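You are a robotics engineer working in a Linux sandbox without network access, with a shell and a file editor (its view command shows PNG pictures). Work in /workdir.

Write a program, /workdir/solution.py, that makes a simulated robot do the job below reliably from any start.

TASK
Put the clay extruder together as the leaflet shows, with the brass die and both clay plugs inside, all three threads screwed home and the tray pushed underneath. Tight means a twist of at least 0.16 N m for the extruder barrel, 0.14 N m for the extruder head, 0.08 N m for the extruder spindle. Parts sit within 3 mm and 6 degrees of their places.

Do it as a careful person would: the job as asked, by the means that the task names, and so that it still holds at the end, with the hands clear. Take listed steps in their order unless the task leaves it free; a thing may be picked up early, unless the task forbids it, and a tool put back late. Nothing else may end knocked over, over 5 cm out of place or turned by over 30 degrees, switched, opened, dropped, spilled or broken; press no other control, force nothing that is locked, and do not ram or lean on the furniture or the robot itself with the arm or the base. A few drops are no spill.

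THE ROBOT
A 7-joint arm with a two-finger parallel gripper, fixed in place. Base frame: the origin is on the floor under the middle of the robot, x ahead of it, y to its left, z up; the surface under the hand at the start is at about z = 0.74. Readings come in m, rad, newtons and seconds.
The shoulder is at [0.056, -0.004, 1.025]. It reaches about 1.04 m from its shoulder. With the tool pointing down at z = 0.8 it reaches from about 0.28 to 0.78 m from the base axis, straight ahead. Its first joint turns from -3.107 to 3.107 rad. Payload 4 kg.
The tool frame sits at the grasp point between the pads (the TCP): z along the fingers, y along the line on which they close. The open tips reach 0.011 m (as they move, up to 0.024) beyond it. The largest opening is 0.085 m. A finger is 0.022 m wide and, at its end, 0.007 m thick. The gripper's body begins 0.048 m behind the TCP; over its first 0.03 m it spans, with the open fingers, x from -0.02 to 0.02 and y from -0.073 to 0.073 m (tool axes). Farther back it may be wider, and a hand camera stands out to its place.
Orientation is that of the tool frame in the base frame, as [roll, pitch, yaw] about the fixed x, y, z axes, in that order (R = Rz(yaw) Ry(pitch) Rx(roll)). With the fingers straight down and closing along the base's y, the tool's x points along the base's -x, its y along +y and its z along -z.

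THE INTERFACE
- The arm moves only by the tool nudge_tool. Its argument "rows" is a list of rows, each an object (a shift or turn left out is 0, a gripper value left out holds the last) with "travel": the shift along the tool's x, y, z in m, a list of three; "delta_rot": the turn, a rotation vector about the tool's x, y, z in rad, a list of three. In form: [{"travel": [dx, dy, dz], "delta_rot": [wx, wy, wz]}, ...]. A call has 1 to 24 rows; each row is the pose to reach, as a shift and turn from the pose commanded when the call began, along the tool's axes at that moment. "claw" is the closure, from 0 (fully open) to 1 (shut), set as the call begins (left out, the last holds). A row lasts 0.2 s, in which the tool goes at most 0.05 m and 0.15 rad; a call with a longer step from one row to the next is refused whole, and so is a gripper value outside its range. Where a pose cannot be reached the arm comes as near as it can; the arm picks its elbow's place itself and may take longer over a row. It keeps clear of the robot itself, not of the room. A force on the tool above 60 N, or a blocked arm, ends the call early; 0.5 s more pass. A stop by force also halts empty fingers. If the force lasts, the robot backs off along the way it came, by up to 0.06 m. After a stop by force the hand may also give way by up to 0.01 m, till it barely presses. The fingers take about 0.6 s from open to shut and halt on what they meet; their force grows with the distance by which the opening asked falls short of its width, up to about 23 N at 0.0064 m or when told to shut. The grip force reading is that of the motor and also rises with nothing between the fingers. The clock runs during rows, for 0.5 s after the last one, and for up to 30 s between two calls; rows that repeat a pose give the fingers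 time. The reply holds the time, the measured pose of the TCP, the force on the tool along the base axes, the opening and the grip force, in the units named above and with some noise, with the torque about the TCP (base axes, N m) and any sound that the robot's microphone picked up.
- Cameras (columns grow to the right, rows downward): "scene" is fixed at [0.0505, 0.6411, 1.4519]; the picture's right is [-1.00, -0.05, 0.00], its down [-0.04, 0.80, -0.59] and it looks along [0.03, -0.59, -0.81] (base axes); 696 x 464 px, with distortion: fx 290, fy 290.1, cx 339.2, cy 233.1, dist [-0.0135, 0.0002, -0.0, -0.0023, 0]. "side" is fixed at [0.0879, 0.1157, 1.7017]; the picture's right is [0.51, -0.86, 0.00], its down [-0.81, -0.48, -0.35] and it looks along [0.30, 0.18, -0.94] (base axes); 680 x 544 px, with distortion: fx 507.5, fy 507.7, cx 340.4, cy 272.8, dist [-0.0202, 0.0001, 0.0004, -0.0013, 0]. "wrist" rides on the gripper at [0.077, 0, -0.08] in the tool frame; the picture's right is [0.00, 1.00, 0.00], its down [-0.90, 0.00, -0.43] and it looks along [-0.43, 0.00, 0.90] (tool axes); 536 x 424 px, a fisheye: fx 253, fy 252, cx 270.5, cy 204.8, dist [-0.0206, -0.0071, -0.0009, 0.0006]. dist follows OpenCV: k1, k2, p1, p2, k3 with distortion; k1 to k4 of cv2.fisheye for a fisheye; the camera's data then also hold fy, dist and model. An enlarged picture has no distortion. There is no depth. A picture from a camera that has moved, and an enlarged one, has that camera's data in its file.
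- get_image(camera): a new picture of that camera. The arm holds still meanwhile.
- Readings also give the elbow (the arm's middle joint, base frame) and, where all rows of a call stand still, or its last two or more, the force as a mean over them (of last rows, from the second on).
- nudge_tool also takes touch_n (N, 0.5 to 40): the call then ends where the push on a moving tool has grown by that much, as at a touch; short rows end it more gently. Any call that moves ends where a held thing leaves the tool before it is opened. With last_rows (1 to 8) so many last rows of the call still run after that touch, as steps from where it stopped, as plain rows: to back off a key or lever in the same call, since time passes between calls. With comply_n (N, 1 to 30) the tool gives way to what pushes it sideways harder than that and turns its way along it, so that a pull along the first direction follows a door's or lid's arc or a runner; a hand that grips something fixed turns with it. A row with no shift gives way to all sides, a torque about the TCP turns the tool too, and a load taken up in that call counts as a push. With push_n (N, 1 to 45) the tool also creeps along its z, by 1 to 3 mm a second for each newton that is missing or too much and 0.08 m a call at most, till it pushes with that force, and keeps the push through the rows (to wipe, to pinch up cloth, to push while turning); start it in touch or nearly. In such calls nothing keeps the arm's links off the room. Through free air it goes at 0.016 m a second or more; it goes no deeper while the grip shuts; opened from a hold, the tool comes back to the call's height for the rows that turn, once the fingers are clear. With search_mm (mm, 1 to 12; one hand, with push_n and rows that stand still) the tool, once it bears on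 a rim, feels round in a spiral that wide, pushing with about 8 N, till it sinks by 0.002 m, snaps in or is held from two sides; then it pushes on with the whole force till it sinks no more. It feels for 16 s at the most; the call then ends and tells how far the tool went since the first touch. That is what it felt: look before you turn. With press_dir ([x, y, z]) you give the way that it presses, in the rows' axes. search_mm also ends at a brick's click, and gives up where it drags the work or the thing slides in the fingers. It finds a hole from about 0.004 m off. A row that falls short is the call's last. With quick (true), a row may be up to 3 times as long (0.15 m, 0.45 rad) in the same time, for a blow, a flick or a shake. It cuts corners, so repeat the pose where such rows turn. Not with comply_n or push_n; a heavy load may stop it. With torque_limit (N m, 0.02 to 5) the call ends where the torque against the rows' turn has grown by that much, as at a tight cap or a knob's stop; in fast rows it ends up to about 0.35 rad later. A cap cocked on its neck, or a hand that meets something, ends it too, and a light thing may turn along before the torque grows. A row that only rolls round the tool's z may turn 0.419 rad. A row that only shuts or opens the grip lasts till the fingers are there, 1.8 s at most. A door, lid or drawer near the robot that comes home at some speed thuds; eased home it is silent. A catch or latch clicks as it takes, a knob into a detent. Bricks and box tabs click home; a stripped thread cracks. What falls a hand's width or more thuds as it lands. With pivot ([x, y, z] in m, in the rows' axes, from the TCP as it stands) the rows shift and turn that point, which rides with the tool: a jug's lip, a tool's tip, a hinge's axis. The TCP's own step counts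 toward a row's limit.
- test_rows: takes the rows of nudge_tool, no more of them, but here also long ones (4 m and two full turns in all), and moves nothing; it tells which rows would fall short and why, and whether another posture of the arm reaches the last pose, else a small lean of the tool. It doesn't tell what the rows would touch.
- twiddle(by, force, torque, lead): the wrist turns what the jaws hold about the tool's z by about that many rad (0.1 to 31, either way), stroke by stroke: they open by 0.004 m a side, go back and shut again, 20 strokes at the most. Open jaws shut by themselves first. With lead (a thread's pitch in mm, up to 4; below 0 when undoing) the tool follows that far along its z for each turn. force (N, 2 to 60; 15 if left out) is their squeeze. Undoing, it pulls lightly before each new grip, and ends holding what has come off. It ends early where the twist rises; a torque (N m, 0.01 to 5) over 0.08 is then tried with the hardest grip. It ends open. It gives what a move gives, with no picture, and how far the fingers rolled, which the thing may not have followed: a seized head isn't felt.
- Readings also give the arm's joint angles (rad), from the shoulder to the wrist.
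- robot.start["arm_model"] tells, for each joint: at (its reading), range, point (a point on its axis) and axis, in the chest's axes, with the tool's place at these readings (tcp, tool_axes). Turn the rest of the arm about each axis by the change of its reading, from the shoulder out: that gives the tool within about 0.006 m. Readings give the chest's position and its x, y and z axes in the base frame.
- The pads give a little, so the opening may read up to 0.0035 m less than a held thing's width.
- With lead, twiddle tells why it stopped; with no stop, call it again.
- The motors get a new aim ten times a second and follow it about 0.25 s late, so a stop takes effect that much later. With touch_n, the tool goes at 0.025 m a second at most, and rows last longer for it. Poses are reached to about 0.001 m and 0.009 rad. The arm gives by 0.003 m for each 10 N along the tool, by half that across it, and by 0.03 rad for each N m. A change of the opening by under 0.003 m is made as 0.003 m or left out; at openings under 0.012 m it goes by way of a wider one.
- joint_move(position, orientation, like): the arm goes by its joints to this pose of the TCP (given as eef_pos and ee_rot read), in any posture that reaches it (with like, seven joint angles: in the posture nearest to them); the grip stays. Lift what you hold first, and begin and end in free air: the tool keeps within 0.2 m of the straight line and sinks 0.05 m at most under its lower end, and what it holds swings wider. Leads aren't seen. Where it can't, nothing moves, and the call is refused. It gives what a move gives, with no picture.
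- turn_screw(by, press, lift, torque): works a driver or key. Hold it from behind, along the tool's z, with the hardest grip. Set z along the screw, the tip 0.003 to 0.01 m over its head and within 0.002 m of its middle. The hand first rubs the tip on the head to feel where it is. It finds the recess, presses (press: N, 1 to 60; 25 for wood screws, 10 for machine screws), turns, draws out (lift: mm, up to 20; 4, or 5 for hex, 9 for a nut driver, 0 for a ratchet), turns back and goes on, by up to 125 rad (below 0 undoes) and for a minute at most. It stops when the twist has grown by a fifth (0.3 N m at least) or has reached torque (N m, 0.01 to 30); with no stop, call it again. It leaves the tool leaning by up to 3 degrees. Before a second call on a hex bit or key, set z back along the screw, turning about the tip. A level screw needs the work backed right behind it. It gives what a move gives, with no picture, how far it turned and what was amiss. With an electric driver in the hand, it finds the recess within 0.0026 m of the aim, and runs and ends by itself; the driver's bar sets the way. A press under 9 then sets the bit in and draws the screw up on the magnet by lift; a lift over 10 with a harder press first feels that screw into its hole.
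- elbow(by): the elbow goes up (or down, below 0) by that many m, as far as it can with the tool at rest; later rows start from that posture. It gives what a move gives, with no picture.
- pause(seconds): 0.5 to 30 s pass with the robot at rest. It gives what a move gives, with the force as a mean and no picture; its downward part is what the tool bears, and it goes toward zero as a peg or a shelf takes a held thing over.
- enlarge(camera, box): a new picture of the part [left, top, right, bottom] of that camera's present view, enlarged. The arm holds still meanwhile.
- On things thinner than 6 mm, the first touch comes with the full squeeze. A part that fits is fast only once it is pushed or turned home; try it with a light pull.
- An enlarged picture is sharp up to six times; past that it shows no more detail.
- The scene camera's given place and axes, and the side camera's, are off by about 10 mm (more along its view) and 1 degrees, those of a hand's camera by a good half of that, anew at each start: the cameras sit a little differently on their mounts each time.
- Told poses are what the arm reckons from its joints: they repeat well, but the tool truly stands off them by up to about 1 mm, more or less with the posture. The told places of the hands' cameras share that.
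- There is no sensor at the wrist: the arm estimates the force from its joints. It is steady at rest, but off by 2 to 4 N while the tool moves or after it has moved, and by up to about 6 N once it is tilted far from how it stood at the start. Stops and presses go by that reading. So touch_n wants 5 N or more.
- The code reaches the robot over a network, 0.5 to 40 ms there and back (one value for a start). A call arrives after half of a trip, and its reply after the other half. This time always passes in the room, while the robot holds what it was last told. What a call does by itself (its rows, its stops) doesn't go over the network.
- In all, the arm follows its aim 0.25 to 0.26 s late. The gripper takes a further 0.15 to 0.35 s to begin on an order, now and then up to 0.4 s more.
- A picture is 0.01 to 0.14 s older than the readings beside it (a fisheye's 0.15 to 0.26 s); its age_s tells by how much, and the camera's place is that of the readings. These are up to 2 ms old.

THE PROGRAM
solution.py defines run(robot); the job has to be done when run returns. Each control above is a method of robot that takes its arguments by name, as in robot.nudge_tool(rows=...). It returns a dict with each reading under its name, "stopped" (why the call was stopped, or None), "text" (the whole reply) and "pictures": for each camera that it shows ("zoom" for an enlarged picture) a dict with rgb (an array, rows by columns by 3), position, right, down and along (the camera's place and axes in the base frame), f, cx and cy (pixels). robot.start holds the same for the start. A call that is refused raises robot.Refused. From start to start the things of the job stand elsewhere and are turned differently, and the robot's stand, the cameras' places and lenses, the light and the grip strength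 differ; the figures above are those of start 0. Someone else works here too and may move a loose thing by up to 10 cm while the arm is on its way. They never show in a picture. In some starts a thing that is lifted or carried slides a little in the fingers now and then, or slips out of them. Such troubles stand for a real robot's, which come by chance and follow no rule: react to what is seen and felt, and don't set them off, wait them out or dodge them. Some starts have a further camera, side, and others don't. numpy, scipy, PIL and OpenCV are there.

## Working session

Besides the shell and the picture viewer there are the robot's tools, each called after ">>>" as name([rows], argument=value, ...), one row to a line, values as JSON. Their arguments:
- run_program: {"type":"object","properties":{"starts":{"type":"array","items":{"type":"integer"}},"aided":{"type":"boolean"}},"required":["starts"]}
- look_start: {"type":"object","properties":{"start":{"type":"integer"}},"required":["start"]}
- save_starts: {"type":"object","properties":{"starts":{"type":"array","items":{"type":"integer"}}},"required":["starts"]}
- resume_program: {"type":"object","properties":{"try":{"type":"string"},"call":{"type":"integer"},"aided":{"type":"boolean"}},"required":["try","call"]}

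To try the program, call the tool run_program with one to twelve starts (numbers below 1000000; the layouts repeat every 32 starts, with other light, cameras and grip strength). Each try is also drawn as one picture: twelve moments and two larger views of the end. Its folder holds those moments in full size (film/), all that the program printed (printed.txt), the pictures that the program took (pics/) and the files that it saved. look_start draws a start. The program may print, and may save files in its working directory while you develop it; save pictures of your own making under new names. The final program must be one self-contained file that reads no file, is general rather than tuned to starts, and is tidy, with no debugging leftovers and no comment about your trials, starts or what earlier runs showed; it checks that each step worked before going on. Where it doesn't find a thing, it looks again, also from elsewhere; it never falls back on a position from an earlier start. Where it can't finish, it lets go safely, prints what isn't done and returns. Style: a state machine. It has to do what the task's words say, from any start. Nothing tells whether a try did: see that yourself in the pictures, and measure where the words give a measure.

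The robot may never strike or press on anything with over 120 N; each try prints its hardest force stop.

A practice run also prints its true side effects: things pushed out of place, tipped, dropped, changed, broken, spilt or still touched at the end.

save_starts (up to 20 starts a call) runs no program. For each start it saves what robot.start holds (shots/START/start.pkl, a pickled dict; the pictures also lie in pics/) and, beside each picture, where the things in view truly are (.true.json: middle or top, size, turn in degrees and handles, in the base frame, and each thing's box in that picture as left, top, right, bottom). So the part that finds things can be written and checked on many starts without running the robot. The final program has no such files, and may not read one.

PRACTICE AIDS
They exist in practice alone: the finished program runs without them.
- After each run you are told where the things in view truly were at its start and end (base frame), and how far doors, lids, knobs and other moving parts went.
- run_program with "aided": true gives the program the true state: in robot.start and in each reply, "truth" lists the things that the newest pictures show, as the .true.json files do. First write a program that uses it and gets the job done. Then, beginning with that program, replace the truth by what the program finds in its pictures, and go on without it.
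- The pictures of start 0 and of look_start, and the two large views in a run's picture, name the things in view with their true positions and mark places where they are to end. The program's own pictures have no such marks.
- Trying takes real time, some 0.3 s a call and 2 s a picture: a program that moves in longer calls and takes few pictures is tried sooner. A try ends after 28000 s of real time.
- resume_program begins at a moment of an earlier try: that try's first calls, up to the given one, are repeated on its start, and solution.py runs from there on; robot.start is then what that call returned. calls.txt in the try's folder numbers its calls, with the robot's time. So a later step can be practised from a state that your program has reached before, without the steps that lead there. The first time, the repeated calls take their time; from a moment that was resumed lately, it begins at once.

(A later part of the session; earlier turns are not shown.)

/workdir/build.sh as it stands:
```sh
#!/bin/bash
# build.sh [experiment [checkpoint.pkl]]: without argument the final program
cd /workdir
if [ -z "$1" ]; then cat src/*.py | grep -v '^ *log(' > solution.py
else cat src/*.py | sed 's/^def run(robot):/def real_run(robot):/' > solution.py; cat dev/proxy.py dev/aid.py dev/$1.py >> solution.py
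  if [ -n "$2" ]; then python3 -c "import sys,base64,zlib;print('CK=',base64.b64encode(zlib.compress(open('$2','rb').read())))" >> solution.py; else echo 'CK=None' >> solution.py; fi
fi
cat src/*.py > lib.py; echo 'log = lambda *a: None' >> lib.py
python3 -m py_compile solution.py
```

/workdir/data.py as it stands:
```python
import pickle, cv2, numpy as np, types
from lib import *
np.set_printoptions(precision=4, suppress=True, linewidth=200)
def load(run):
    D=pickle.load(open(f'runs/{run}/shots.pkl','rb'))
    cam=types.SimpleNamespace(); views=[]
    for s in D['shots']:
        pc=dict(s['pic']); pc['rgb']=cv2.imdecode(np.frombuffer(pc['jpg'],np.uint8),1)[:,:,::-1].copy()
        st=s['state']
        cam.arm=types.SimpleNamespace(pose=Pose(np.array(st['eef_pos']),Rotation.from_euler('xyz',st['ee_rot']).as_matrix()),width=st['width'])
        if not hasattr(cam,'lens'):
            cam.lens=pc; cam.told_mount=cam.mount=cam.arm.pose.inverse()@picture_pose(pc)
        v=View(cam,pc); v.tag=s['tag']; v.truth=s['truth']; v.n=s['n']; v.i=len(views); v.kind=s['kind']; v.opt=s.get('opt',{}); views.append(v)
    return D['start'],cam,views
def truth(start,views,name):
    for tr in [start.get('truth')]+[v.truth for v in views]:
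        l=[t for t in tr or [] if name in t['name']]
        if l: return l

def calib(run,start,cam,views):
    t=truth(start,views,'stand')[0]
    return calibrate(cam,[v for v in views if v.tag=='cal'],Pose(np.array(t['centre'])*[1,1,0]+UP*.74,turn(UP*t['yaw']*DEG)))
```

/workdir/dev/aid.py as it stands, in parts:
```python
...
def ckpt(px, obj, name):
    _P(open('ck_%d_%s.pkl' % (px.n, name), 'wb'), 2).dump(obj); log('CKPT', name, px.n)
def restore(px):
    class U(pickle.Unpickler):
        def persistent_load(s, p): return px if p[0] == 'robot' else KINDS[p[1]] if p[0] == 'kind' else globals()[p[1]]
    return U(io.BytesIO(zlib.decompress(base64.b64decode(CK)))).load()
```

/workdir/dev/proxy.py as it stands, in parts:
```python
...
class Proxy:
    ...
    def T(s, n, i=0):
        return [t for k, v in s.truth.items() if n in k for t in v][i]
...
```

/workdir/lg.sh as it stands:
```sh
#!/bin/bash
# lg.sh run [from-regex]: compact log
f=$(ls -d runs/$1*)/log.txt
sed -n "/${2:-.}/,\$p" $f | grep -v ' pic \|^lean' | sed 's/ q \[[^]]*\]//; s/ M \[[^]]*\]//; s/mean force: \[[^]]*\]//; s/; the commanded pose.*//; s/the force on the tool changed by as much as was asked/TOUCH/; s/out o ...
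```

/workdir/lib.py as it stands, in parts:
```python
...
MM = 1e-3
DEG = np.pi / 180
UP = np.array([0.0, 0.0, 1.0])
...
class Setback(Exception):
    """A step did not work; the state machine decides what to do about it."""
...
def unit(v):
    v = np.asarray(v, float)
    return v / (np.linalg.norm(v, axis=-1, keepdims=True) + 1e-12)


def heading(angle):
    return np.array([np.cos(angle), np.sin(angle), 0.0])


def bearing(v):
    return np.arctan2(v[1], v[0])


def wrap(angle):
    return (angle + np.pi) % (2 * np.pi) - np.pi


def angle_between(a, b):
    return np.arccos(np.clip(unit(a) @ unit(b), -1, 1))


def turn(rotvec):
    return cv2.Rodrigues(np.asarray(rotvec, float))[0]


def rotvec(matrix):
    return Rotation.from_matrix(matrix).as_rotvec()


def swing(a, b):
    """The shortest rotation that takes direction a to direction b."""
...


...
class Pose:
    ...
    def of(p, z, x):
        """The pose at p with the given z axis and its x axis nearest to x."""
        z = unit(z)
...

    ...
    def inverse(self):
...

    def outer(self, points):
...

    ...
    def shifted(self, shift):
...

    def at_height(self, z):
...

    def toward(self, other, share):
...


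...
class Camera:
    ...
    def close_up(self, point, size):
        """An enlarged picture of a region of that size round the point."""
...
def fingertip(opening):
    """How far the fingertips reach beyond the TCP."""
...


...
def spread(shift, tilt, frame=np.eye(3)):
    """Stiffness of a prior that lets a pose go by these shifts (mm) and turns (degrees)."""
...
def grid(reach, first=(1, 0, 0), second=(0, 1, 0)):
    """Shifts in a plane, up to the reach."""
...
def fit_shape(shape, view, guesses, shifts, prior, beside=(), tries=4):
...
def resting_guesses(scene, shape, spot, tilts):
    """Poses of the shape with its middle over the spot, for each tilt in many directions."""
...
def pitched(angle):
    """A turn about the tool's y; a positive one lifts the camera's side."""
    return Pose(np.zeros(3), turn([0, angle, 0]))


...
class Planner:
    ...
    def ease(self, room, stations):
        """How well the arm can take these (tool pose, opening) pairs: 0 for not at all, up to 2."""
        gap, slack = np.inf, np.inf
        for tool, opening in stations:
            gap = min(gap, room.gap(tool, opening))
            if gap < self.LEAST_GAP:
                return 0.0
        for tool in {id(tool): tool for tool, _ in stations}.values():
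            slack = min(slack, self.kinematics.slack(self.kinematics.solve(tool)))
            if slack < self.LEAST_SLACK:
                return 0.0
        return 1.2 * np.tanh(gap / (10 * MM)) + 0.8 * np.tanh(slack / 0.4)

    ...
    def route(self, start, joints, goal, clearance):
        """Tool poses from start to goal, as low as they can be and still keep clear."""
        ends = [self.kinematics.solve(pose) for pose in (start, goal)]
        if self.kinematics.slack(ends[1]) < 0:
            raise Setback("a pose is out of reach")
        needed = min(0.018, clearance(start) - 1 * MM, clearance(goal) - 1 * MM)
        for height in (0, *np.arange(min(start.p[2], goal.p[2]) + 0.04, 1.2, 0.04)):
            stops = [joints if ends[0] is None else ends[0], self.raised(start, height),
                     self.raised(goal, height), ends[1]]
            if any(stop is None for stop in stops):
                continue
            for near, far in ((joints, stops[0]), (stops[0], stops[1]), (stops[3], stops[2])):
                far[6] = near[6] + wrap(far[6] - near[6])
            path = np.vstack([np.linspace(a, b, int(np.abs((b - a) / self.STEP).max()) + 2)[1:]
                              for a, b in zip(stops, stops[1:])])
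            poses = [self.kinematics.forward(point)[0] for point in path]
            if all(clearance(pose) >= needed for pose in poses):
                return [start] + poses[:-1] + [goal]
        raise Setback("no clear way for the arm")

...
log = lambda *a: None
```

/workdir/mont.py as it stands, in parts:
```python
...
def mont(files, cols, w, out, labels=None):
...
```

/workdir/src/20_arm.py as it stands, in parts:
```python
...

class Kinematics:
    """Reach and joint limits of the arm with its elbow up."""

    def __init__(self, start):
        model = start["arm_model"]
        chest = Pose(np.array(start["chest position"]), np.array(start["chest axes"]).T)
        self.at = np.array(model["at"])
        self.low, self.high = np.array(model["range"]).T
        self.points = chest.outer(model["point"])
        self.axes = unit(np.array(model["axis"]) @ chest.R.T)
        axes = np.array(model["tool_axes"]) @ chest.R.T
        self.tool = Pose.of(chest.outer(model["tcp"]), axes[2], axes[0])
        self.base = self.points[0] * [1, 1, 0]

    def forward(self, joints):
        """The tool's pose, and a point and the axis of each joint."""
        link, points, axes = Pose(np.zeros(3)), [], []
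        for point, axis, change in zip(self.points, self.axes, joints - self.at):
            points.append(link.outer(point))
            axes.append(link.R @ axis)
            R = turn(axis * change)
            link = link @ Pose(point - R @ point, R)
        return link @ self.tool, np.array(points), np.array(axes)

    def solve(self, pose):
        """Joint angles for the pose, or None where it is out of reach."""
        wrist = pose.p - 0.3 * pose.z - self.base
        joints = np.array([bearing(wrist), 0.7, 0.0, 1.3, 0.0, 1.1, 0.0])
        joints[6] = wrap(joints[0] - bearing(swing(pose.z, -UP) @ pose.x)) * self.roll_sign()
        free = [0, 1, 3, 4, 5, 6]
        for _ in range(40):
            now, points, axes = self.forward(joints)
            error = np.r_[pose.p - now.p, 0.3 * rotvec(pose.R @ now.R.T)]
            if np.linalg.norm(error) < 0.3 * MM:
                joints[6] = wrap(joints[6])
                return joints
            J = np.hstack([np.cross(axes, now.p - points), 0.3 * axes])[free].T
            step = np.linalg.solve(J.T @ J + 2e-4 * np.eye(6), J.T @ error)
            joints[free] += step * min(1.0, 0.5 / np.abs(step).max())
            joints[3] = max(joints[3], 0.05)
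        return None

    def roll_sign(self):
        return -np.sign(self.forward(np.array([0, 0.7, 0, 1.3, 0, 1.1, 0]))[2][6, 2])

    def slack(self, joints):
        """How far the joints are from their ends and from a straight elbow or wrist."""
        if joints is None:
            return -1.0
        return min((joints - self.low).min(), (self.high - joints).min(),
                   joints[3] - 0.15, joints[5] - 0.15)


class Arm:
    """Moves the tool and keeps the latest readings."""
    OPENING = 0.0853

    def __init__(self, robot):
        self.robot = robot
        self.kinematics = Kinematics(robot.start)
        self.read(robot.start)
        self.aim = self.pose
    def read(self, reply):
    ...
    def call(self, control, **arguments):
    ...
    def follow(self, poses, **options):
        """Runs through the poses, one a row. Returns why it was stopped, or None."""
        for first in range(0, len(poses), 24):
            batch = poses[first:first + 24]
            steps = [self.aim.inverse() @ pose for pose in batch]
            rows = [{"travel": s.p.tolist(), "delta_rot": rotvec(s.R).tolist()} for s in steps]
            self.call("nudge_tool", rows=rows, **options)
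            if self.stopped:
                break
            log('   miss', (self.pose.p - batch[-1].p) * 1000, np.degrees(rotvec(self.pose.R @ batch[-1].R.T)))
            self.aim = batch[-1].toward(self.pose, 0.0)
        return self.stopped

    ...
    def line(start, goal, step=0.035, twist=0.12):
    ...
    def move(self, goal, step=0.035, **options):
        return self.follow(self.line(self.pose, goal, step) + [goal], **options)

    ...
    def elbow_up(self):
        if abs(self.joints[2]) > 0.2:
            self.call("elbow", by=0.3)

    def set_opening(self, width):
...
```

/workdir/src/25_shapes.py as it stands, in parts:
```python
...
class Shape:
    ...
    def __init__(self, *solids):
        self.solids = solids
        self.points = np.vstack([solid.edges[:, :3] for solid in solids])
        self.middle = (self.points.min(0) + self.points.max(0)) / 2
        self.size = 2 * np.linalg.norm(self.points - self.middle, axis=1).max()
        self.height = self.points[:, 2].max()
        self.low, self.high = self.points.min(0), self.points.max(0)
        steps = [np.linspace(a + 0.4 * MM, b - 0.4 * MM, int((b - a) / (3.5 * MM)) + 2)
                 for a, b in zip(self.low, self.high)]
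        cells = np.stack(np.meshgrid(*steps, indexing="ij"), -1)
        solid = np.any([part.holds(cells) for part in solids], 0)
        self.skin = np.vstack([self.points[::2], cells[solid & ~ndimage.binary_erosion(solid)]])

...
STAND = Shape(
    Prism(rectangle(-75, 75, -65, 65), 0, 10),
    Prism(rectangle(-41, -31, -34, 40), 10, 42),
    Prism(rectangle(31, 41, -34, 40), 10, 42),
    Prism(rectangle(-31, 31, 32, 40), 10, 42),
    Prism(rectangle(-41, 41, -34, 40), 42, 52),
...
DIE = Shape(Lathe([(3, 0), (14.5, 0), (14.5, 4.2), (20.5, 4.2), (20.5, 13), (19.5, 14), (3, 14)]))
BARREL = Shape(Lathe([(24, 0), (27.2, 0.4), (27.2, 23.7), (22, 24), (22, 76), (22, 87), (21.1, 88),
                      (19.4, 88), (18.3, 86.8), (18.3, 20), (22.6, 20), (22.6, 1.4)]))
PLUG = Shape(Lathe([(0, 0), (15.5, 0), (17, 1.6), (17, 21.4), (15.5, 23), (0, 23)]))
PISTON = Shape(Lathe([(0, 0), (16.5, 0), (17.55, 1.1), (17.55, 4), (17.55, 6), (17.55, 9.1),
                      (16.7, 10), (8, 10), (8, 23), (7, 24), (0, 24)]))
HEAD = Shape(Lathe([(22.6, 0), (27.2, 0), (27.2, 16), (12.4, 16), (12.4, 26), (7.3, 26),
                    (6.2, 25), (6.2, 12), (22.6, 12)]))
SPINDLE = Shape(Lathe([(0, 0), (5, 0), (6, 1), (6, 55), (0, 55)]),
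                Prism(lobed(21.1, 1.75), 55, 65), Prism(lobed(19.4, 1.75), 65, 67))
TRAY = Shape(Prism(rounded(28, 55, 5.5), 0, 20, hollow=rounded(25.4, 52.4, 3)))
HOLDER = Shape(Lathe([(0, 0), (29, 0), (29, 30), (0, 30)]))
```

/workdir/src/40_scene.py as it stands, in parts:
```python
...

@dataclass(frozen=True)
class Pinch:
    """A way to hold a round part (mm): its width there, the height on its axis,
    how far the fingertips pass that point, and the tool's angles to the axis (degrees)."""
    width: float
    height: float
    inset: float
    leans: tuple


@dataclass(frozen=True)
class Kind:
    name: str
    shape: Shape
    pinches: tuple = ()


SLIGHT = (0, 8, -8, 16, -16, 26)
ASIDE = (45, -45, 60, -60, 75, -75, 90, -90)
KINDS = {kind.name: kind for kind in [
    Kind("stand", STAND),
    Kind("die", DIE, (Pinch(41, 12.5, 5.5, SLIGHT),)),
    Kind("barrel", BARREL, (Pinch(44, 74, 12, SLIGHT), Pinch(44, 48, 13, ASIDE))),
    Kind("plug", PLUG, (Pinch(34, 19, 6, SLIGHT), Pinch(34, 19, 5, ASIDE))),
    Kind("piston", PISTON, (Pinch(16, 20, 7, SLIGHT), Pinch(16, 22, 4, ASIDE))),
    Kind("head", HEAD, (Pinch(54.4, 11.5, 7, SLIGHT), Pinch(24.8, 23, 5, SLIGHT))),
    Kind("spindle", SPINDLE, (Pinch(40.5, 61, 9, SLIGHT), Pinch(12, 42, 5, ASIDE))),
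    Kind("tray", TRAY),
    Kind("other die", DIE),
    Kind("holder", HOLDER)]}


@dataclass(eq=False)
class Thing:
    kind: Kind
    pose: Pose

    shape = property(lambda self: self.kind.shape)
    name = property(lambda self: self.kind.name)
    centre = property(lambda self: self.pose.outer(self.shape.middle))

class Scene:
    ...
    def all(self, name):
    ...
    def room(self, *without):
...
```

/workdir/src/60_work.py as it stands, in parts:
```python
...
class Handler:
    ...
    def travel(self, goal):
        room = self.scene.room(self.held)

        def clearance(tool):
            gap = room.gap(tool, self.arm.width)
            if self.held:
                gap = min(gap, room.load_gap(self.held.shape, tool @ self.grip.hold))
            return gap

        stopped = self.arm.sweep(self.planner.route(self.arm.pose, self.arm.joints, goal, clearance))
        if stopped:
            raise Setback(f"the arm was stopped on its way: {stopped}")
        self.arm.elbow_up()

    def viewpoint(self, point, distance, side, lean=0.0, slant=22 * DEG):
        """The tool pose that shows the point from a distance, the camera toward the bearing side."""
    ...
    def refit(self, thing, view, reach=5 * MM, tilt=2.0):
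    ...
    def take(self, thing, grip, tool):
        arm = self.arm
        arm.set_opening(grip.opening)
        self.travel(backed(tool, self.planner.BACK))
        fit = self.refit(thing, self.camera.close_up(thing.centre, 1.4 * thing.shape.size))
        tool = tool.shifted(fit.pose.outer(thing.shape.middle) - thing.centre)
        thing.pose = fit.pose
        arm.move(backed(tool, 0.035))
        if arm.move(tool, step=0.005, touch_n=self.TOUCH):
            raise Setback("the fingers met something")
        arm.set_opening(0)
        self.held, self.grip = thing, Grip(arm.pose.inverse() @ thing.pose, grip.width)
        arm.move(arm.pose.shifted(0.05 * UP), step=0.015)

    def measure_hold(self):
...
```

```bash
cd /workdir
python3 - <<'E'
s=open('src/20_arm.py').read()
a=s.index('class Kinematics'); b=s.index('class Arm')
s=s[:a]+'''class Kinematics:
    """Reach and joint limits of the arm with its elbow up."""

    def __init__(self, start):
        model = start["arm_model"]
        chest = Pose(np.array(start["chest position"]), np.array(start["chest axes"]).T)
        axes = np.array(model["tool_axes"]) @ chest.R.T
        self.low, self.high = np.array(model["range"]).T
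        self.points = chest.outer(model["point"])
        self.axes = unit(np.array(model["axis"]) @ chest.R.T)
        self.tool = Pose.of(chest.outer(model["tcp"]), axes[2], axes[0])
        self.tool, self.points, self.axes = self.chain(-np.array(model["at"]))
        self.base = self.points[0] * [1, 1, 0]
        self.signs = np.sign(self.axes.sum(1))

    def chain(self, joints):
        """The tool's pose, and a point and the axis of each joint."""
        link, points, axes = Pose(np.zeros(3)), [], []
        for point, axis, angle in zip(self.points, self.axes, joints):
            points.append(link.outer(point))
            axes.append(link.R @ axis)
            R = turn(axis * angle)
            link = link @ Pose(point - R @ point, R)
        return link @ self.tool, np.array(points), np.array(axes)

    def solve(self, pose):
        """Joint angles for the pose, or None where it is out of reach."""
        shoulder, elbow, wrist = self.points[[1, 3, 5], 2]
        upper, fore, aside = elbow - shoulder, wrist - elbow, self.tool.p[1] - self.base[1]
        centre = pose.p - (self.tool.p[2] - wrist) * pose.z - self.base - shoulder * UP
        out = np.sqrt(max(centre[:2] @ centre[:2] - aside ** 2, 0))
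        cosine = (out ** 2 + centre[2] ** 2 - upper ** 2 - fore ** 2) / (2 * upper * fore)
        if abs(cosine) > 1:
            return None
        bend = np.arccos(cosine)
        swivel = bearing(centre) - np.arctan2(aside, out)
        lift = np.arctan2(out, centre[2]) - np.arctan2(fore * np.sin(bend), upper + fore * cosine)
        rest = (turn(UP * swivel) @ turn([0, lift + bend, 0])).T @ pose.R @ self.tool.R.T
        return self.signs * [swivel, lift, 0, bend, bearing(rest[:, 2]),
                             np.arccos(np.clip(rest[2, 2], -1, 1)), np.arctan2(rest[2, 1], -rest[2, 0])]

    def slack(self, joints):
        """How far the joints are from their ends and from a straight elbow or wrist."""
        if joints is None:
            return -1.0
        return min((joints - self.low).min(), (self.high - joints).min(),
                   joints[3] - 0.1, joints[5] - 0.15)


'''+s[b:]
s=s.replace("""            log('   miss', (self.pose.p - batch[-1].p) * 1000, np.degrees(rotvec(self.pose.R @ batch[-1].R.T)))
            self.aim = batch[-1].toward(self.pose, 0.0)
""","""            self.aim = batch[-1]
""")
s=s.replace("return self.follow(self.line(self.pose, goal, step) + [goal], **options)","""return self.follow(self.line(self.aim, goal, step) + [goal], **options)

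    def settle(self, goal):
        \"\"\"Moves to the goal and works the joints' dead band out of the pose.\"\"\"
        self.move(goal, step=0.015)
        for _ in range(3):
            miss = goal.p - self.pose.p
            if self.stopped or np.linalg.norm(miss * [1, 1, 0.5]) < 0.5 * MM:
                break
            self.follow([self.aim.shifted(0.8 * miss)] * 2)""")
s=s.replace("> 0.2:\n            self.call(\"elbow\"","> 0.4:\n            self.call(\"elbow\"")
open('src/20_arm.py','w').write(s)
E
./build.sh e6; python3 - <<'E'
from data import *
start,cam,views=load('009_start0')
K=Kinematics(start); print(K.points,K.axes,K.tool,K.signs)
rng=np.random.default_rng(0)
for i in range(5):
    q=np.array([rng.uniform(0,1.5),rng.uniform(.3,1.2),0,rng.uniform(.3,2),rng.uniform(-1.5,1.5),rng.uniform(.3,1.8),rng.uniform(-3,3)])
    P=K.chain(q)[0]; s=K.solve(P); print(s-q,(K.chain(s)[0].p-P.p)*1000)
for s in (5,13,21):
    K=Kinematics(pickle.load(open(f'shots/{s}/start.pkl','rb'))); print(K.points[[0,1,3,5]].ravel(),K.tool.p)
E
```

```text
[[ 0.06    0.0001  0.8964]
 [ 0.06   -0.0053  1.0248]
 [ 0.06   -0.0117  1.2352]
 [ 0.0599 -0.0053  1.4456]
 [ 0.0599  0.001   1.6541]
 [ 0.0599  0.0012  1.76  ]
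 [ 0.0599  0.0014  1.9275]] [[ 0.      0.      1.    ]
 [-0.      1.      0.    ]
 [ 0.     -0.     -1.    ]
 [-0.0001  1.     -0.    ]
 [ 0.      0.     -1.    ]
 [-0.0001  1.     -0.    ]
 [-0.0001 -0.     -1.    ]] Pose(p=array([0.0599, 0.0014, 2.0695]), R=array([[-1.    ,  0.    ,  0.0001],
       [-0.    , -1.    ,  0.    ],
       [ 0.0001,  0.    ,  1.    ]])) [ 1.  1. -1.  1. -1.  1. -1.]
[-0.0008 -0.0001 -0.     -0.0012 -0.0005  0.0009 -0.0011] [ 0.1052 -0.4932  0.3411]
[-0.0004 -0.0001 -0.      0.0012  0.0003 -0.0006 -0.0009] [ 0.0718 -0.3547 -0.2491]
[-0.0004 -0.     -0.     -0.0011  0.0002  0.001  -0.0006] [0.2144 0.0222 0.3213]
[-0.0005 -0.     -0.     -0.0014 -0.      0.001  -0.001 ] [-0.1218 -0.3226  0.3933]
[-0.0008 -0.     -0.      0.0014  0.0011 -0.0006 -0.0012] [ 0.0414 -0.481  -0.1983]
[ 0.0601  0.      0.8965  0.06   -0.0054  1.0249  0.0602 -0.0053  1.4457  0.0601  0.0013  1.7601] [0.0601 0.0016 2.0696]
[ 0.06   -0.0001  0.8963  0.06   -0.0055  1.0247  0.06   -0.0055  1.4455  0.06    0.001   1.7598] [0.0601 0.0011 2.0693]
[ 0.0601  0.      0.8965  0.0601 -0.0054  1.0249  0.0601 -0.0053  1.4456  0.0601  0.0012  1.76  ] [0.0602 0.0012 2.0695]
```

```bash
cd /workdir && python3 - <<'E'
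s=open('src/20_arm.py').read()
s=s.replace("upper, fore, aside = elbow - shoulder, wrist - elbow, self.tool.p[1] - self.base[1]","upper, fore = elbow - shoulder, wrist - elbow")
s=s.replace("out = np.sqrt(max(centre[:2] @ centre[:2] - aside ** 2, 0))","swivel, out = bearing(centre), np.hypot(*centre[:2])")
s=s.replace("        swivel = bearing(centre) - np.arctan2(aside, out)\n","")
open('src/20_arm.py','w').write(s)
s=open('src/25_shapes.py').read()
s=s.replace("(3.5 * MM)) + 2)","(4.5 * MM)) + 2)")
open('src/25_shapes.py','w').write(s)
s=open('src/40_scene.py').read()
a=s.index('@dataclass(frozen=True)\nclass Pinch'); b=s.index('@dataclass(eq=False)\nclass Thing')
s=s[:a]+'''@dataclass(frozen=True)
class Pinch:
    """A way to hold a round part, in mm and degrees."""
    width: float
    height: float       # of the point on the part's axis that lies between the pads
    inset: float        # how far the fingertips pass that point
    leans: tuple        # of the tool from the part's axis; 0 is from the top
    offset: float = 0   # of the pads, away from the table, so that their corners clear it


@dataclass(frozen=True)
class Kind:
    name: str
    shape: Shape
    pinches: tuple = ()
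    set_downs: tuple = (0,)     # tilts at which it may be let go on the table, the best first


def either_way(*leans):
    return tuple(side * lean for lean in leans for side in (1, -1))


SLIGHT = (0, *either_way(8, 16), 26)
KINDS = {kind.name: kind for kind in [
    Kind("stand", STAND),
    Kind("die", DIE, (Pinch(41, 12.5, 5.5, SLIGHT), Pinch(41, 12, 4, either_way(45, 60), 4),
                      Pinch(41, 9, 10, either_way(90)), Pinch(41, 4.5, 3.5, either_way(135), 5),
                      Pinch(41, 5, 5, (180, *either_way(160)))), (0, 25, 50, 90, 180)),
    Kind("barrel", BARREL, (Pinch(44, 74, 12, SLIGHT), Pinch(44, 48, 13, either_way(45, 60, 75, 90)),
                            Pinch(44, 42, 13, either_way(110, 135))), (0, 95)),
    Kind("plug", PLUG, (Pinch(34, 19, 6, SLIGHT), Pinch(34, 15, 7, either_way(45, 60, 90))), (0, 30, 90)),
    Kind("piston", PISTON, (Pinch(16, 20, 7, SLIGHT), Pinch(16, 21, 4, either_way(45), 3),
                            Pinch(35, 5, 8, either_way(90, 110, 135, 160))), (0, 25, 50, 90, 124)),
    Kind("head", HEAD, (Pinch(54.4, 11.5, 7, SLIGHT), Pinch(24.8, 23, 5, SLIGHT),
                        Pinch(54.4, 13, 6, either_way(45, 60), 3),
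                        Pinch(54.4, 7, 8, either_way(90, 110, 135, 160))), (0, 25, 50, 90, 180)),
    Kind("spindle", SPINDLE, (Pinch(41, 61, 9, SLIGHT), Pinch(41, 61, 8, either_way(35, 50, 75)),
                              Pinch(12, 25, 8, either_way(105, 120, 135, 150))), (75,)),
    Kind("tray", TRAY),
    Kind("other die", DIE),
    Kind("holder", HOLDER)]}


'''+s[b:]
open('src/40_scene.py','w').write(s)
E
cat > src/50_plan.py <<'E'


# ---------------------------------------------------------------- planning

@dataclass
class Grip:
    hold: Pose          # the part in the tool's frame
    width: float
    cost: float = 0.0

    opening = property(lambda self: self.width + 16 * MM)
    lean = property(lambda self: angle_between(self.hold.z, -UP))


def spun(angle):
    return Pose(np.zeros(3), turn(UP * angle))


def pitched(angle):
    """A turn about the tool's y; a positive one lifts the camera's side."""
    return Pose(np.zeros(3), turn([0, angle, 0]))


def backed(tool, distance):
    return tool.shifted(-distance * tool.z)


def pinch_grip(point, width, inset, lean, spin=0.0, offset=0.0):
    """The grip round a point of the part, with the camera toward the bearing spin."""
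    tool = Pose.of(point, -UP, heading(spin)) @ pitched(lean)
    tool = backed(tool, fingertip(width) - inset).shifted(offset * np.sign(np.sin(2 * lean)) * tool.x)
    return Grip(tool.inverse(), width)


def grips(kind):
    return [replace(pinch_grip(UP * pinch.height * MM, pinch.width * MM, pinch.inset * MM,
                               lean * DEG, offset=pinch.offset * MM),
                    cost=0.3 * rank + 0.012 * (abs(lean) - abs(pinch.leans[0])) + 0.05 * (lean < 0))
            for rank, pinch in enumerate(kind.pinches) for lean in pinch.leans]


class Planner:
    LEAST_GAP = 2.5 * MM
    LEAST_SLACK = 0.06
    BACK = 0.06
    LIFT = 0.04
    STEP = np.array([0.035, 0.035, 0.06, 0.05, 0.1, 0.08, 0.15])

    def __init__(self, kinematics, scene):
        self.kinematics = kinematics
        self.scene = scene

    def ease(self, room, stations):
        """How well the arm can take these (tool pose, opening) pairs: 0 for not at all, up to 2."""
        slack = min(self.kinematics.slack(self.kinematics.solve(tool)) for tool, _ in stations)
        if slack < self.LEAST_SLACK:
            return 0.0
        gap = np.inf
        for tool, opening in stations:
            gap = min(gap, room.gap(tool, opening))
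            if gap < self.LEAST_GAP:
                return 0.0
        return 1.2 * np.tanh(gap / (10 * MM)) + 0.8 * np.tanh(slack / 0.4)

    def grasp_ease(self, room, tool, grip):
        """The ease of taking a part at this tool pose, or of leaving it there."""
        return self.ease(room, [(tool, grip.opening), (tool, grip.width),
                                (backed(tool, 0.025), grip.opening),
                                (backed(tool, self.BACK), grip.opening),
                                (tool.shifted(self.LIFT * UP), grip.width)])

    def best_spin(self, room, pose, grip, count=24):
        """The side from which the grip on a round part is easiest: (ease, tool pose)."""
        level = np.cross(pose.z, UP)
        if np.linalg.norm(level) > 0.05:
            pose = Pose.of(pose.p, pose.z, level)
        tools = [pose @ spun(k * 2 * np.pi / count) @ grip.hold.inverse() for k in range(count)]
        rated = [(self.grasp_ease(room, tool, grip) * (1 - 0.8 * tool.y[2] ** 2), tool) for tool in tools]
        return max(rated, key=lambda entry: entry[0])

    def raised(self, pose, height):
        """Joint angles for the pose lifted to a height, drawn in or out as far as need be."""
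        inward = -heading(bearing(pose.p - self.kinematics.base))
        for pull in (0, 0.03, -0.03, 0.06, -0.06, 0.1, -0.1, 0.16):
            joints = self.kinematics.solve(pose.at_height(max(height, pose.p[2])).shifted(pull * inward))
            if self.kinematics.slack(joints) > 0.02:
                return joints
        return None

    def route(self, start, joints, goal, clearance, keep_low=False):
        """Tool poses from start to goal, as low as they can be and still keep clear."""
        first, last = (self.kinematics.solve(pose) for pose in (start, goal))
        if self.kinematics.slack(last) < 0:
            raise Setback("a pose is out of reach")
        first = joints.copy() if first is None else first
        first[6] = joints[6] + wrap(first[6] - joints[6])
        needed = min(0.018, clearance(start) - 2 * MM, clearance(goal) - 2 * MM)
        back = (start.p - goal.p) * [1, 1, 0]
        vias = [[]]
        if keep_low and np.linalg.norm(back) > 0.16:
            vias = [[goal.shifted(distance * unit(back))] for distance in (0.11, 0.15)] + vias
        for height in (0, *np.arange(min(start.p[2], goal.p[2]) + 0.02, 1.2, 0.025)):
            for via in vias:
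                low = max(height, start.p[2])
                stops = [first, self.raised(start, height),
                         *(self.raised(pose.at_height(z), 0) for pose in via if low < goal.p[2]
                           for z in (low, goal.p[2])),
                         self.raised(goal, height), last]
                if any(stop is None for stop in stops):
                    continue
                path = np.vstack([np.linspace(a, b, int(np.abs((b - a) / self.STEP).max()) + 2)[1:]
                                  for a, b in zip(stops, stops[1:])])
                poses = [self.kinematics.chain(point)[0] for point in path]
                if all(clearance(pose) >= needed for pose in poses):
                    return [start] + poses[:-1] + [goal]
        raise Setback("no clear way for the arm")
E
cat > dev/e7.py <<'E'
def experiment(px):
    H=restore(px); arm=H.arm; cam=H.camera; K=arm.kinematics=Kinematics(pickle.loads(zlib.decompress(base64.b64decode(ST)))); sc=H.scene; PL=H.planner=Planner(K,sc)
    arm.call('pause',seconds=.5)
    stand=sc.all('stand')[0]; H.held=None
    def on(h): return stand.pose.shifted(UP*h*MM)
    def plan(thing,entry,maxlean):
        best=(0,); t=time.time()
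        for grip in grips(thing.kind):
            if grip.lean>maxlean*DEG: continue
            a,tool=PL.best_spin(sc.room(thing),thing.pose,grip)
            if not a: continue
            b,_=PL.best_spin(sc.room(thing),on(entry),grip)
            log('lean',round(grip.lean/DEG),round(a,2),round(b,2))
            if min(a,b)>0 and 1+min(a,b)-grip.cost>best[0]: best=(1+min(a,b)-grip.cost,grip,tool)
        log('plan',time.time()-t,best[1].lean/DEG)
        return best[1:]
    def insert(entry,depth):
        thing=H.held; H.measure_hold()
        _,tool=PL.best_spin(sc.room(thing),on(entry),H.grip)
        H.travel(tool.shifted(0.03*UP))
        H.measure_hold()
        f=H.refit(sc.all('barrel')[0],cam.close_up(on(entry).p,0.1),tilt=0.3)
        now=arm.pose@H.grip.hold
        goal=Pose(on(entry).p+(f.pose.p-stand.pose.p)*[1,1,0],swing(now.z,UP)@now.R)@H.grip.hold.inverse()
        arm.settle(goal.shifted(4*MM*UP))
        st=arm.move(arm.aim.shifted(-(4+depth)*MM*UP),step=0.002,touch_n=7)
        log('INSERT',thing.name,st,'foot',((arm.pose@H.grip.hold).p-stand.pose.p)*1000)
        cam.close_up(on(entry).p,0.1)
    def release():
        thing=H.held; thing.pose=arm.pose@H.grip.hold
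        arm.set_opening(H.grip.opening); H.held=None
        arm.move(backed(arm.pose,0.06),step=0.02); cam.close_up(thing.centre,0.1)
        log('TRUTH',[ (t['name'],t['centre'],t['tilt'],t['foot_top_z']) for k,l in px.truth.items() for t in l if thing.name in k])
    def bore():
        H.travel(H.viewpoint(on(120).p,0.17,bearing(arm.pose.x),0,6*DEG)); cam.close_up(on(130).p,0.08)
    sc.all('plug')[0].pose=on(74); arm.set_opening(.05)
    px.tag='bore1'; bore()
    plug=sc.all('plug')[1]; c=np.array([0.449,0.557,0.759]); px.tag='plug'
    H.travel(H.viewpoint(c,0.22,bearing(c-K.base)-2)); v=cam.close_up(c,0.07); c=np.array(px.T('plug',-1)['centre']); log(px.truth['grey clay plug'])
    c=np.array([0.449,0.557,0.759])
    f=fit_shape(PLUG,v,resting_guesses(sc,PLUG,c,range(0,91,15)),grid(10*MM),spread([5,5,3],[8,8,8])); plug.pose=f.pose; log('plug',f.support,plug.centre,f.pose.z)
    if plug.pose.z[2]<0: plug.pose=plug.pose@Pose(UP*.023,turn([np.pi,0,0]))
    sc.clutter=Pose(np.array([.652,.612,.74]),turn(UP*-41*DEG)).outer([[x,-.0965+h*.36,h] for x in np.arange(-.21,.211,.01) for h in np.arange(0,.27,.01)])
    sc.all('piston')[0].pose=sc.all('piston')[0].pose.shifted([0,-.005,0])
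    for thing,depth,foot in ((plug,3,97),(sc.all('piston')[0],9,120),(sc.all('head')[0],14,134),(sc.all('spindle')[0],14,152)):
        px.tag=thing.name; entry=156 if thing.name=='spindle' else 142
        H.take(thing,*plan(thing,entry,61 if thing is plug else 1))
        insert(entry,depth)
        ckpt(px,H,thing.name)
        if thing.name in('head','spindle'):
            for k in range(4):
                arm.call('twiddle',by=20,lead=1.5,torque=0.22 if thing.name=='head' else .13); cam.close_up(on(entry).p,0.14); log('TRUTH',px.T('extruder '+thing.name))
                if 'stopped' in arm.text: break
        release(); thing.pose=on(foot); px.tag='bore'; bore()
    ckpt(px,H,'tray')
E
python3 - <<'E'
import pickle,zlib,base64
st=pickle.load(open('/workdir/runs/009_start0/shots.pkl','rb'))['start']
st={k:st[k] for k in('arm_model','chest position','chest axes')}
open('/workdir/dev/e7.py','a').write('ST=%r\n'%base64.b64encode(zlib.compress(pickle.dumps(st))))
s=open('/workdir/src/60_work.py').read()
s=s.replace("goal, clearance))","goal, clearance, bool(self.held)),\n                                 step=0.025 if self.held else 0.04)").replace("0.05 * UP), step=0.015","self.planner.LIFT * UP), step=0.015")
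open('/workdir/src/60_work.py','w').write(s)
E
./build.sh e7 runs/010_start0/ck_21_plug.pkl; tail -2 runs/010_start0/calls.txt
```

```text
118 257.5 s enlarge
119 261.8 s nudge_tool
```

>>> resume_program(try="010_start0", call=119, aided=true)

```text
start 0: the program ran to its end; ended at 549 s after 111 calls; force stops 0; side effects: none; picture: runs/011_start0/film.png
truly, at the start (base frame, m): clay extruder stand middle [0.429, 0.398, 0.772], turned -47.0 degrees; brass twig die middle [0.156, 0.526, 0.759], turned 173.0 degrees; grey clay plug middle [0.172, 0.364, 0.751], turned 15.0 degrees; grey clay plug middle [0.188, 0.578, 0.763], turned 137.0 degrees; extruder piston middle [0.336, 0.469, 0.752], turned 149.0 degrees; yellow catch tray middle [0.647, 0.168, 0.762], turned -48.0 degrees; extruder barrel middle [0.311, 0.24, 0.766], turned 157.0 degrees; extruder head middle [0.533, 0.095, 0.765], turned -53.0 degrees; extruder spindle middle [0.53, 0.237, 0.785], turned -48.0 degrees; extruder ware board middle [0.577, 0.185, 0.761], turned -48.0 degrees
truly, at the end (base frame, m): clay extruder stand middle [0.429, 0.398, 0.772], turned -47.0 degrees; grey clay plug middle [0.429, 0.397, 0.825], turned 171.0 degrees; grey clay plug middle [0.4, 0.511, 0.751], turned 42.0 degrees; extruder piston middle [0.429, 0.398, 0.849], turned 118.0 degrees; yellow catch tray middle [0.648, 0.167, 0.762], turned -48.0 degrees; extruder barrel middle [0.429, 0.398, 0.838], turned 160.0 degrees; extruder head middle [0.429, 0.398, 0.885], turned 61.0 degrees; extruder spindle middle [0.607, 0.405, 0.755], turned 18.0 degrees; red star die middle [0.188, 0.454, 0.759], turned -43.0 degrees; extruder ware board middle [0.578, 0.185, 0.761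], turned -48.0 degrees; die ware board middle [0.202, 0.593, 0.746], turned -43.0 degrees; extruder leaflet middle [0.652, 0.612, 0.873], turned -41.0 degrees; blue ribbon die middle [0.064, 0.571, 0.759], turned -43.0 degrees
```

```bash
cd /workdir; ./lg.sh 011 | grep -v 'nudge [0-9]* \[.* g[0-9]* $' | cut -c1-260
```

```text
#1 263.9 pause 0 {'seconds': 0.5} [384.9 450.7 929.1] F [0.3, 1.0, -1.4] w33.7 g23 
#2 265.2 nudge 2 {'claw': 0.414} [384.9 450.7 929.1] F [0.1, 1.0, -1.0] w50.3 g0 | heard: thud
#4 267.5 elbow 0 {'by': 0.3} [377.3 377.2 948.1] F [-1.7, 0.6, -0.3] w50.3 g0 OOR: row 1
#7 271.5 elbow 0 {'by': 0.3} [451.6 548.1 882. ] F [-0.4, 0.7, -2.1] w50.3 g0 OOR: row 1
[{'name': 'grey clay plug', 'centre': [0.429, 0.397, 0.825], 'size': [0.034, 0.034, 0.023], 'yaw': 171.0, 'tilt': 0, 'foot_top_z': [0.814, 0.837]}, {'name': 'grey clay plug', 'centre': [0.4, 0.511, 0.751], 'size': [0.034
plug 0.05928487301028771 [0.4515 0.5512 0.7574] [ 0.4941 -0.002 0.8694]
plan 0.3470451831817627 16.000000000399634
#9 273.0 nudge 2 {'claw': 0.414} [451.5 548. 881.8] F [-0.5, 0.8, -1.9] w50.3 g0 
refit plug 0.03 [-4.9485 2.1632 0.0136] tilt 29.6
#14 284.3 nudge 8 {'touch_n': 7.0} [453.6 551.8 780.4] F [1.4, 0.1, -0.9] w50.3 g0 
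#15 286.4 nudge 2 {'claw': 1.0} [453.7 551.8 780.7] F [1.3, 0.2, -0.9] w0.0 g15 
hold plug 0.07 [ 3.765 -0.3841 0.8126] axis [-0.3099 -0.0065 -0.9508] [-0.2705 -0.0145 -0.9626]
#20 297.5 elbow 0 {'by': 0.3} [428.6 394.7 948.8] F [0.6, 1.6, -1.5] w0.0 g15 OOR: row 1
hold plug 0.09 [-2.3502 0.2363 -1.633 ] axis [-0.3362 -0.0055 -0.9418] [-0.3099 -0.0065 -0.9508]
refit barrel 0.56 [-0.2926 0.8019 0.486 ] tilt 0.1
#26 302.1 nudge 5 {'touch_n': 7} [429.9 393.1 913.8] F [0.7, 0.9, -2.0] w0.0 g15 
INSERT plug None foot [ -0.5206 0.412 139.2393]
CKPT plug 27
#28 303.6 nudge 2 {'claw': 0.414} [429.9 393.1 913.8] F [1.6, 0.7, -1.8] w49.6 g0 
TRUTH [('grey clay plug', [0.429, 0.397, 0.825], 0, [0.814, 0.837]), ('grey clay plug', [0.4, 0.511, 0.751], 180, [0.74, 0.763])]
#32 307.7 elbow 0 {'by': 0.3} [400. 445.1 948.4] F [-0.2, 1.1, -2.9] w49.6 g0 OOR: row 1
plan 0.15033721923828125 0.00011459347208369784
#34 309.2 nudge 2 {'claw': 0.625} [400. 445.1 948.4] F [-0.3, 1.0, -2.9] w31.6 g0 
#37 317.5 elbow 0 {'by': 0.3} [335.8 464.4 838.2] F [0.2, 1.6, -1.9] w31.6 g0 OOR: row 1
refit piston 0.82 [-1.3101 4.9324 1.158 ] tilt 0.1
#40 320.6 nudge 8 {'touch_n': 7.0} [334.6 469. 778.3] F [0.3, 0.3, -0.1] w31.6 g0 
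#41 322.1 nudge 2 {'claw': 1.0} [334.5 469. 778.5] F [0.3, 0.1, 0.2] w15.6 g23 
hold piston 0.5 [ 0.2378 -0.0003 -4.1339] axis [ 0.1048 -0.0034 -0.9945] [ 0.0039 0.0003 -1. ]
hold piston 0.73 [ 0.1106 -0.0835 3.5777] axis [ 0.0056 0.0015 -1. ] [ 0.1048 -0.0034 -0.9945]
refit barrel 0.49 [ 0.6536 -0.1966 0.0158] tilt 0.2
#51 332.1 nudge 8 {'touch_n': 7} [428.2 398.1 909.6] F [-0.3, -0.4, -0.9] w15.6 g23 
INSERT piston None foot [ 0.5161 0.303 132.8181]
CKPT piston 52
#53 333.5 nudge 2 {'claw': 0.625} [428.2 398.1 909.6] F [-0.3, -0.2, -0.7] w31.6 g0 
TRUTH [('extruder piston', [0.429, 0.398, 0.849], 0, [0.837, 0.861])]
plan 0.21742653846740723 0.00011459347208369784
#58 337.5 nudge 2 {'claw': 0.522} [441.9 344.8 947.1] F [0.7, 0.4, -2.0] w40.5 g0 
#61 346.9 elbow 0 {'by': 0.3} [532.3 94.3 853.4] F [-0.4, 0.1, -2.1] w40.5 g0 OOR: row 1
refit head 0.47 [-1.3782 0.6502 0.7647] tilt 1.5
#64 350.0 nudge 8 {'touch_n': 7.0} [531.4 96.3 794.6] F [-1.0, 0.4, 1.6] w40.5 g0 
#65 351.3 nudge 2 {'claw': 1.0} [531.4 96.4 794.8] F [-1.0, 0.9, 1.8] w24.5 g23 
hold head 0.46 [ 1.082 0.7278 -2.8383] axis [ 0.0005 -0.0043 -1. ] [-0.0278 -0.0014 -0.9996]
hold head 0.49 [-0.2406 -0.2024 2.0365] axis [-0.0375 -0.0002 -0.9993] [ 0.0005 -0.0043 -1. ]
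refit barrel 0.39 [-0.4194 0.2095 0.3448] tilt 0.1
#74 363.5 nudge 11 {'touch_n': 7} [428.2 398.2 919.1] F [-0.1, -0.3, 0.2] w24.5 g23 stopped in row 9: TOUCH
INSERT head stopped in row 9: TOUCH
CKPT head 75
#76 425.3 twidd 0 {'by': 20, 'lead': 1.5, 'torque': 0.22} [428.3 398.1 919.9] F [0.5, -0.5, -0.9] w37.1 g0 | fingers rolled: 14.835 | strokes: 6
TRUTH {'name': 'extruder head', 'centre': [0.429, 0.398, 0.886], 'size': [0.055, 0.055, 0.026], 'yaw': -69.0, 'tilt': 0, 'foot_top_z': [0.873, 0.899]}
#78 482.1 twidd 0 {'by': 20, 'lead': 1.5, 'torque': 0.22} [427.9 398.6 922.7] F [-0.3, 0.5, -2.5] w36.7 g0 | fingers rolled: 3.822 | strokes: 5 | stopped: the twist at the wrist rose to the torque asked for
TRUTH {'name': 'extruder head', 'centre': [0.429, 0.398, 0.885], 'size': [0.055, 0.055, 0.026], 'yaw': 61.0, 'tilt': 0, 'foot_top_z': [0.872, 0.898]}
#80 483.5 nudge 2 {'claw': 0.522} [427.9 398.6 922.8] F [-0.2, 0.7, -2.4] w40.8 g0 
TRUTH [('extruder head', [0.429, 0.398, 0.885], 0, [0.872, 0.898])]
#84 487.3 elbow 0 {'by': 0.3} [433.5 344. 947.9] F [0.6, 0.1, -1.8] w40.8 g0 OOR: row 1
plan 0.09194087982177734 0.00011459347208369784
#86 488.7 nudge 2 {'claw': 0.332} [433.4 344. 947.8] F [0.7, 0.2, -2.0] w56.8 g0 
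#89 496.0 elbow 0 {'by': 0.3} [529.6 236.5 886.4] F [0.1, 1.2, -1.8] w56.8 g0 OOR: row 1
refit spindle 0.09 [4.285 1.34 0.0943] tilt 1.2
#92 499.2 nudge 8 {'touch_n': 7.0} [534.1 239.2 825.6] F [1.5, 1.4, 0.9] w56.8 g0 
#93 501.0 nudge 2 {'claw': 1.0} [532.8 239.1 826. ] F [-1.1, 1.5, 0.1] w45.9 g23 
hold spindle 0.07 [ 3.3495 -0.3279 3.304 ] axis [-0.0369 0.023 -0.9991] [-0.0105 0.0217 -0.9997]
#98 514.6 elbow 0 {'by': 0.3} [ 428. 398.8 1003.2] F [0.6, -0.8, -1.6] w45.9 g22 OOR: row 1
hold spindle 0.08 [0.1211 0.9432 2.208 ] axis [-0.0431 0.0052 -0.9991] [-0.0369 0.023 -0.9991]
refit barrel 0.12 [-5.1561 1.2938 0.2783] tilt 0.1
#103 518.9 nudge 11 {'touch_n': 7} [423.6 400.5 971.8] F [-0.5, -0.5, 0.9] w45.9 g22 stopped in row 8: TOUCH
INSERT spindle stopped in row 8: TOUCH
CKPT spindle 104
#105 544.8 twidd 0 {'by': 20, 'lead': 1.5, 'torque': 0.13} [423. 401.1 968.9] F [0.3, 0.2, -1.5] w0.0 g19 | heard: thud | fingers rolled: 5.411 | strokes: 2 | stopped: the grip shut on nothing
TRUTH {'name': 'extruder spindle', 'centre': [0.607, 0.405, 0.755], 'size': [0.043, 0.046, 0.067], 'yaw': 18.0, 'tilt': 74, 'foot_top_z': [0.725, 0.785]}
#107 546.3 nudge 2 {'claw': 0.332} [423. 401.1 968.9] F [0.3, 0.1, -1.6] w57.1 g0 
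TRUTH [('extruder spindle', [0.607, 0.405, 0.755], 74, [0.725, 0.785])]
CKPT tray 111
```

```bash
cd /workdir && python3 - <<'E'
from measure import *
start,cam,views=load('011_start0')
print([(v.n,v.tag) for v in views])
vs=[v for v in views if v.n in (5,8,44,47,48,55,57,62,67,70,71,82,85,90,95,99,100,104)]
mont([v.rgb[:,:,::-1].copy() for v in vs],6,266,'v/a.png',[str(v.n) for v in vs])
E
grep -c . runs/011_start0/calls.txt; grep "twidd" runs/011_start0/log.txt | cut -c1-300
```

```text
[(5, 'bore1'), (8, 'plug'), (12, 'plug'), (17, 'plug'), (21, 'plug'), (22, 'plug'), (27, 'plug'), (30, 'plug'), (33, 'bore'), (38, 'piston'), (43, 'piston'), (45, 'piston'), (46, 'piston'), (52, 'piston'), (55, 'piston'), (57, 'bore'), (62, 'head'), (67, 'head'), (70, 'head'), (71, 'head'), (75, 'head'), (77, 'head'), (79, 'head'), (82, 'head'), (85, 'bore'), (90, 'spindle'), (95, 'spindle'), (99, 'spindle'), (100, 'spindle'), (104, 'spindle'), (106, 'spindle'), (109, 'spindle'), (111, 'bore')]
230
#76 425.3 twidd 0 {'by': 20, 'lead': 1.5, 'torque': 0.22} [428.3 398.1 919.9] F [0.5, -0.5, -0.9] M [0.05, 0.05, -0.11] w37.1 g0 q [ 1.13  0.7   0.59  1.35 -0.43  1.22 -3.07] mean force: [0.36, -0.26, -1.07] | fingers rolled: 14.835 | strokes: 6
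#78 482.1 twidd 0 {'by': 20, 'lead': 1.5, 'torque': 0.22} [427.9 398.6 922.7] F [-0.3, 0.5, -2.5] M [-0.02, -0.02, -0.12] w36.7 g0 q [ 0.56  0.7  -0.44  1.32  0.27  1.18  0.6 ] mean force: [-0.37, 0.38, -2.08] | fingers rolled: 3.822 | strokes: 5 | stopped: the twist at the wrist rose to the torque 
#105 544.8 twidd 0 {'by': 20, 'lead': 1.5, 'torque': 0.13} [423.  401.1 968.9] F [0.3, 0.2, -1.5] M [0.04, 0.1, -0.12] w0.0 g19 q [ 0.9   0.59  0.08  1.3  -0.02  1.23 -0.05] mean force: [0.26, 0.19, -1.54] | heard: thud | fingers rolled: 5.411 | strokes: 2 | stopped: the grip shut on nothing
```

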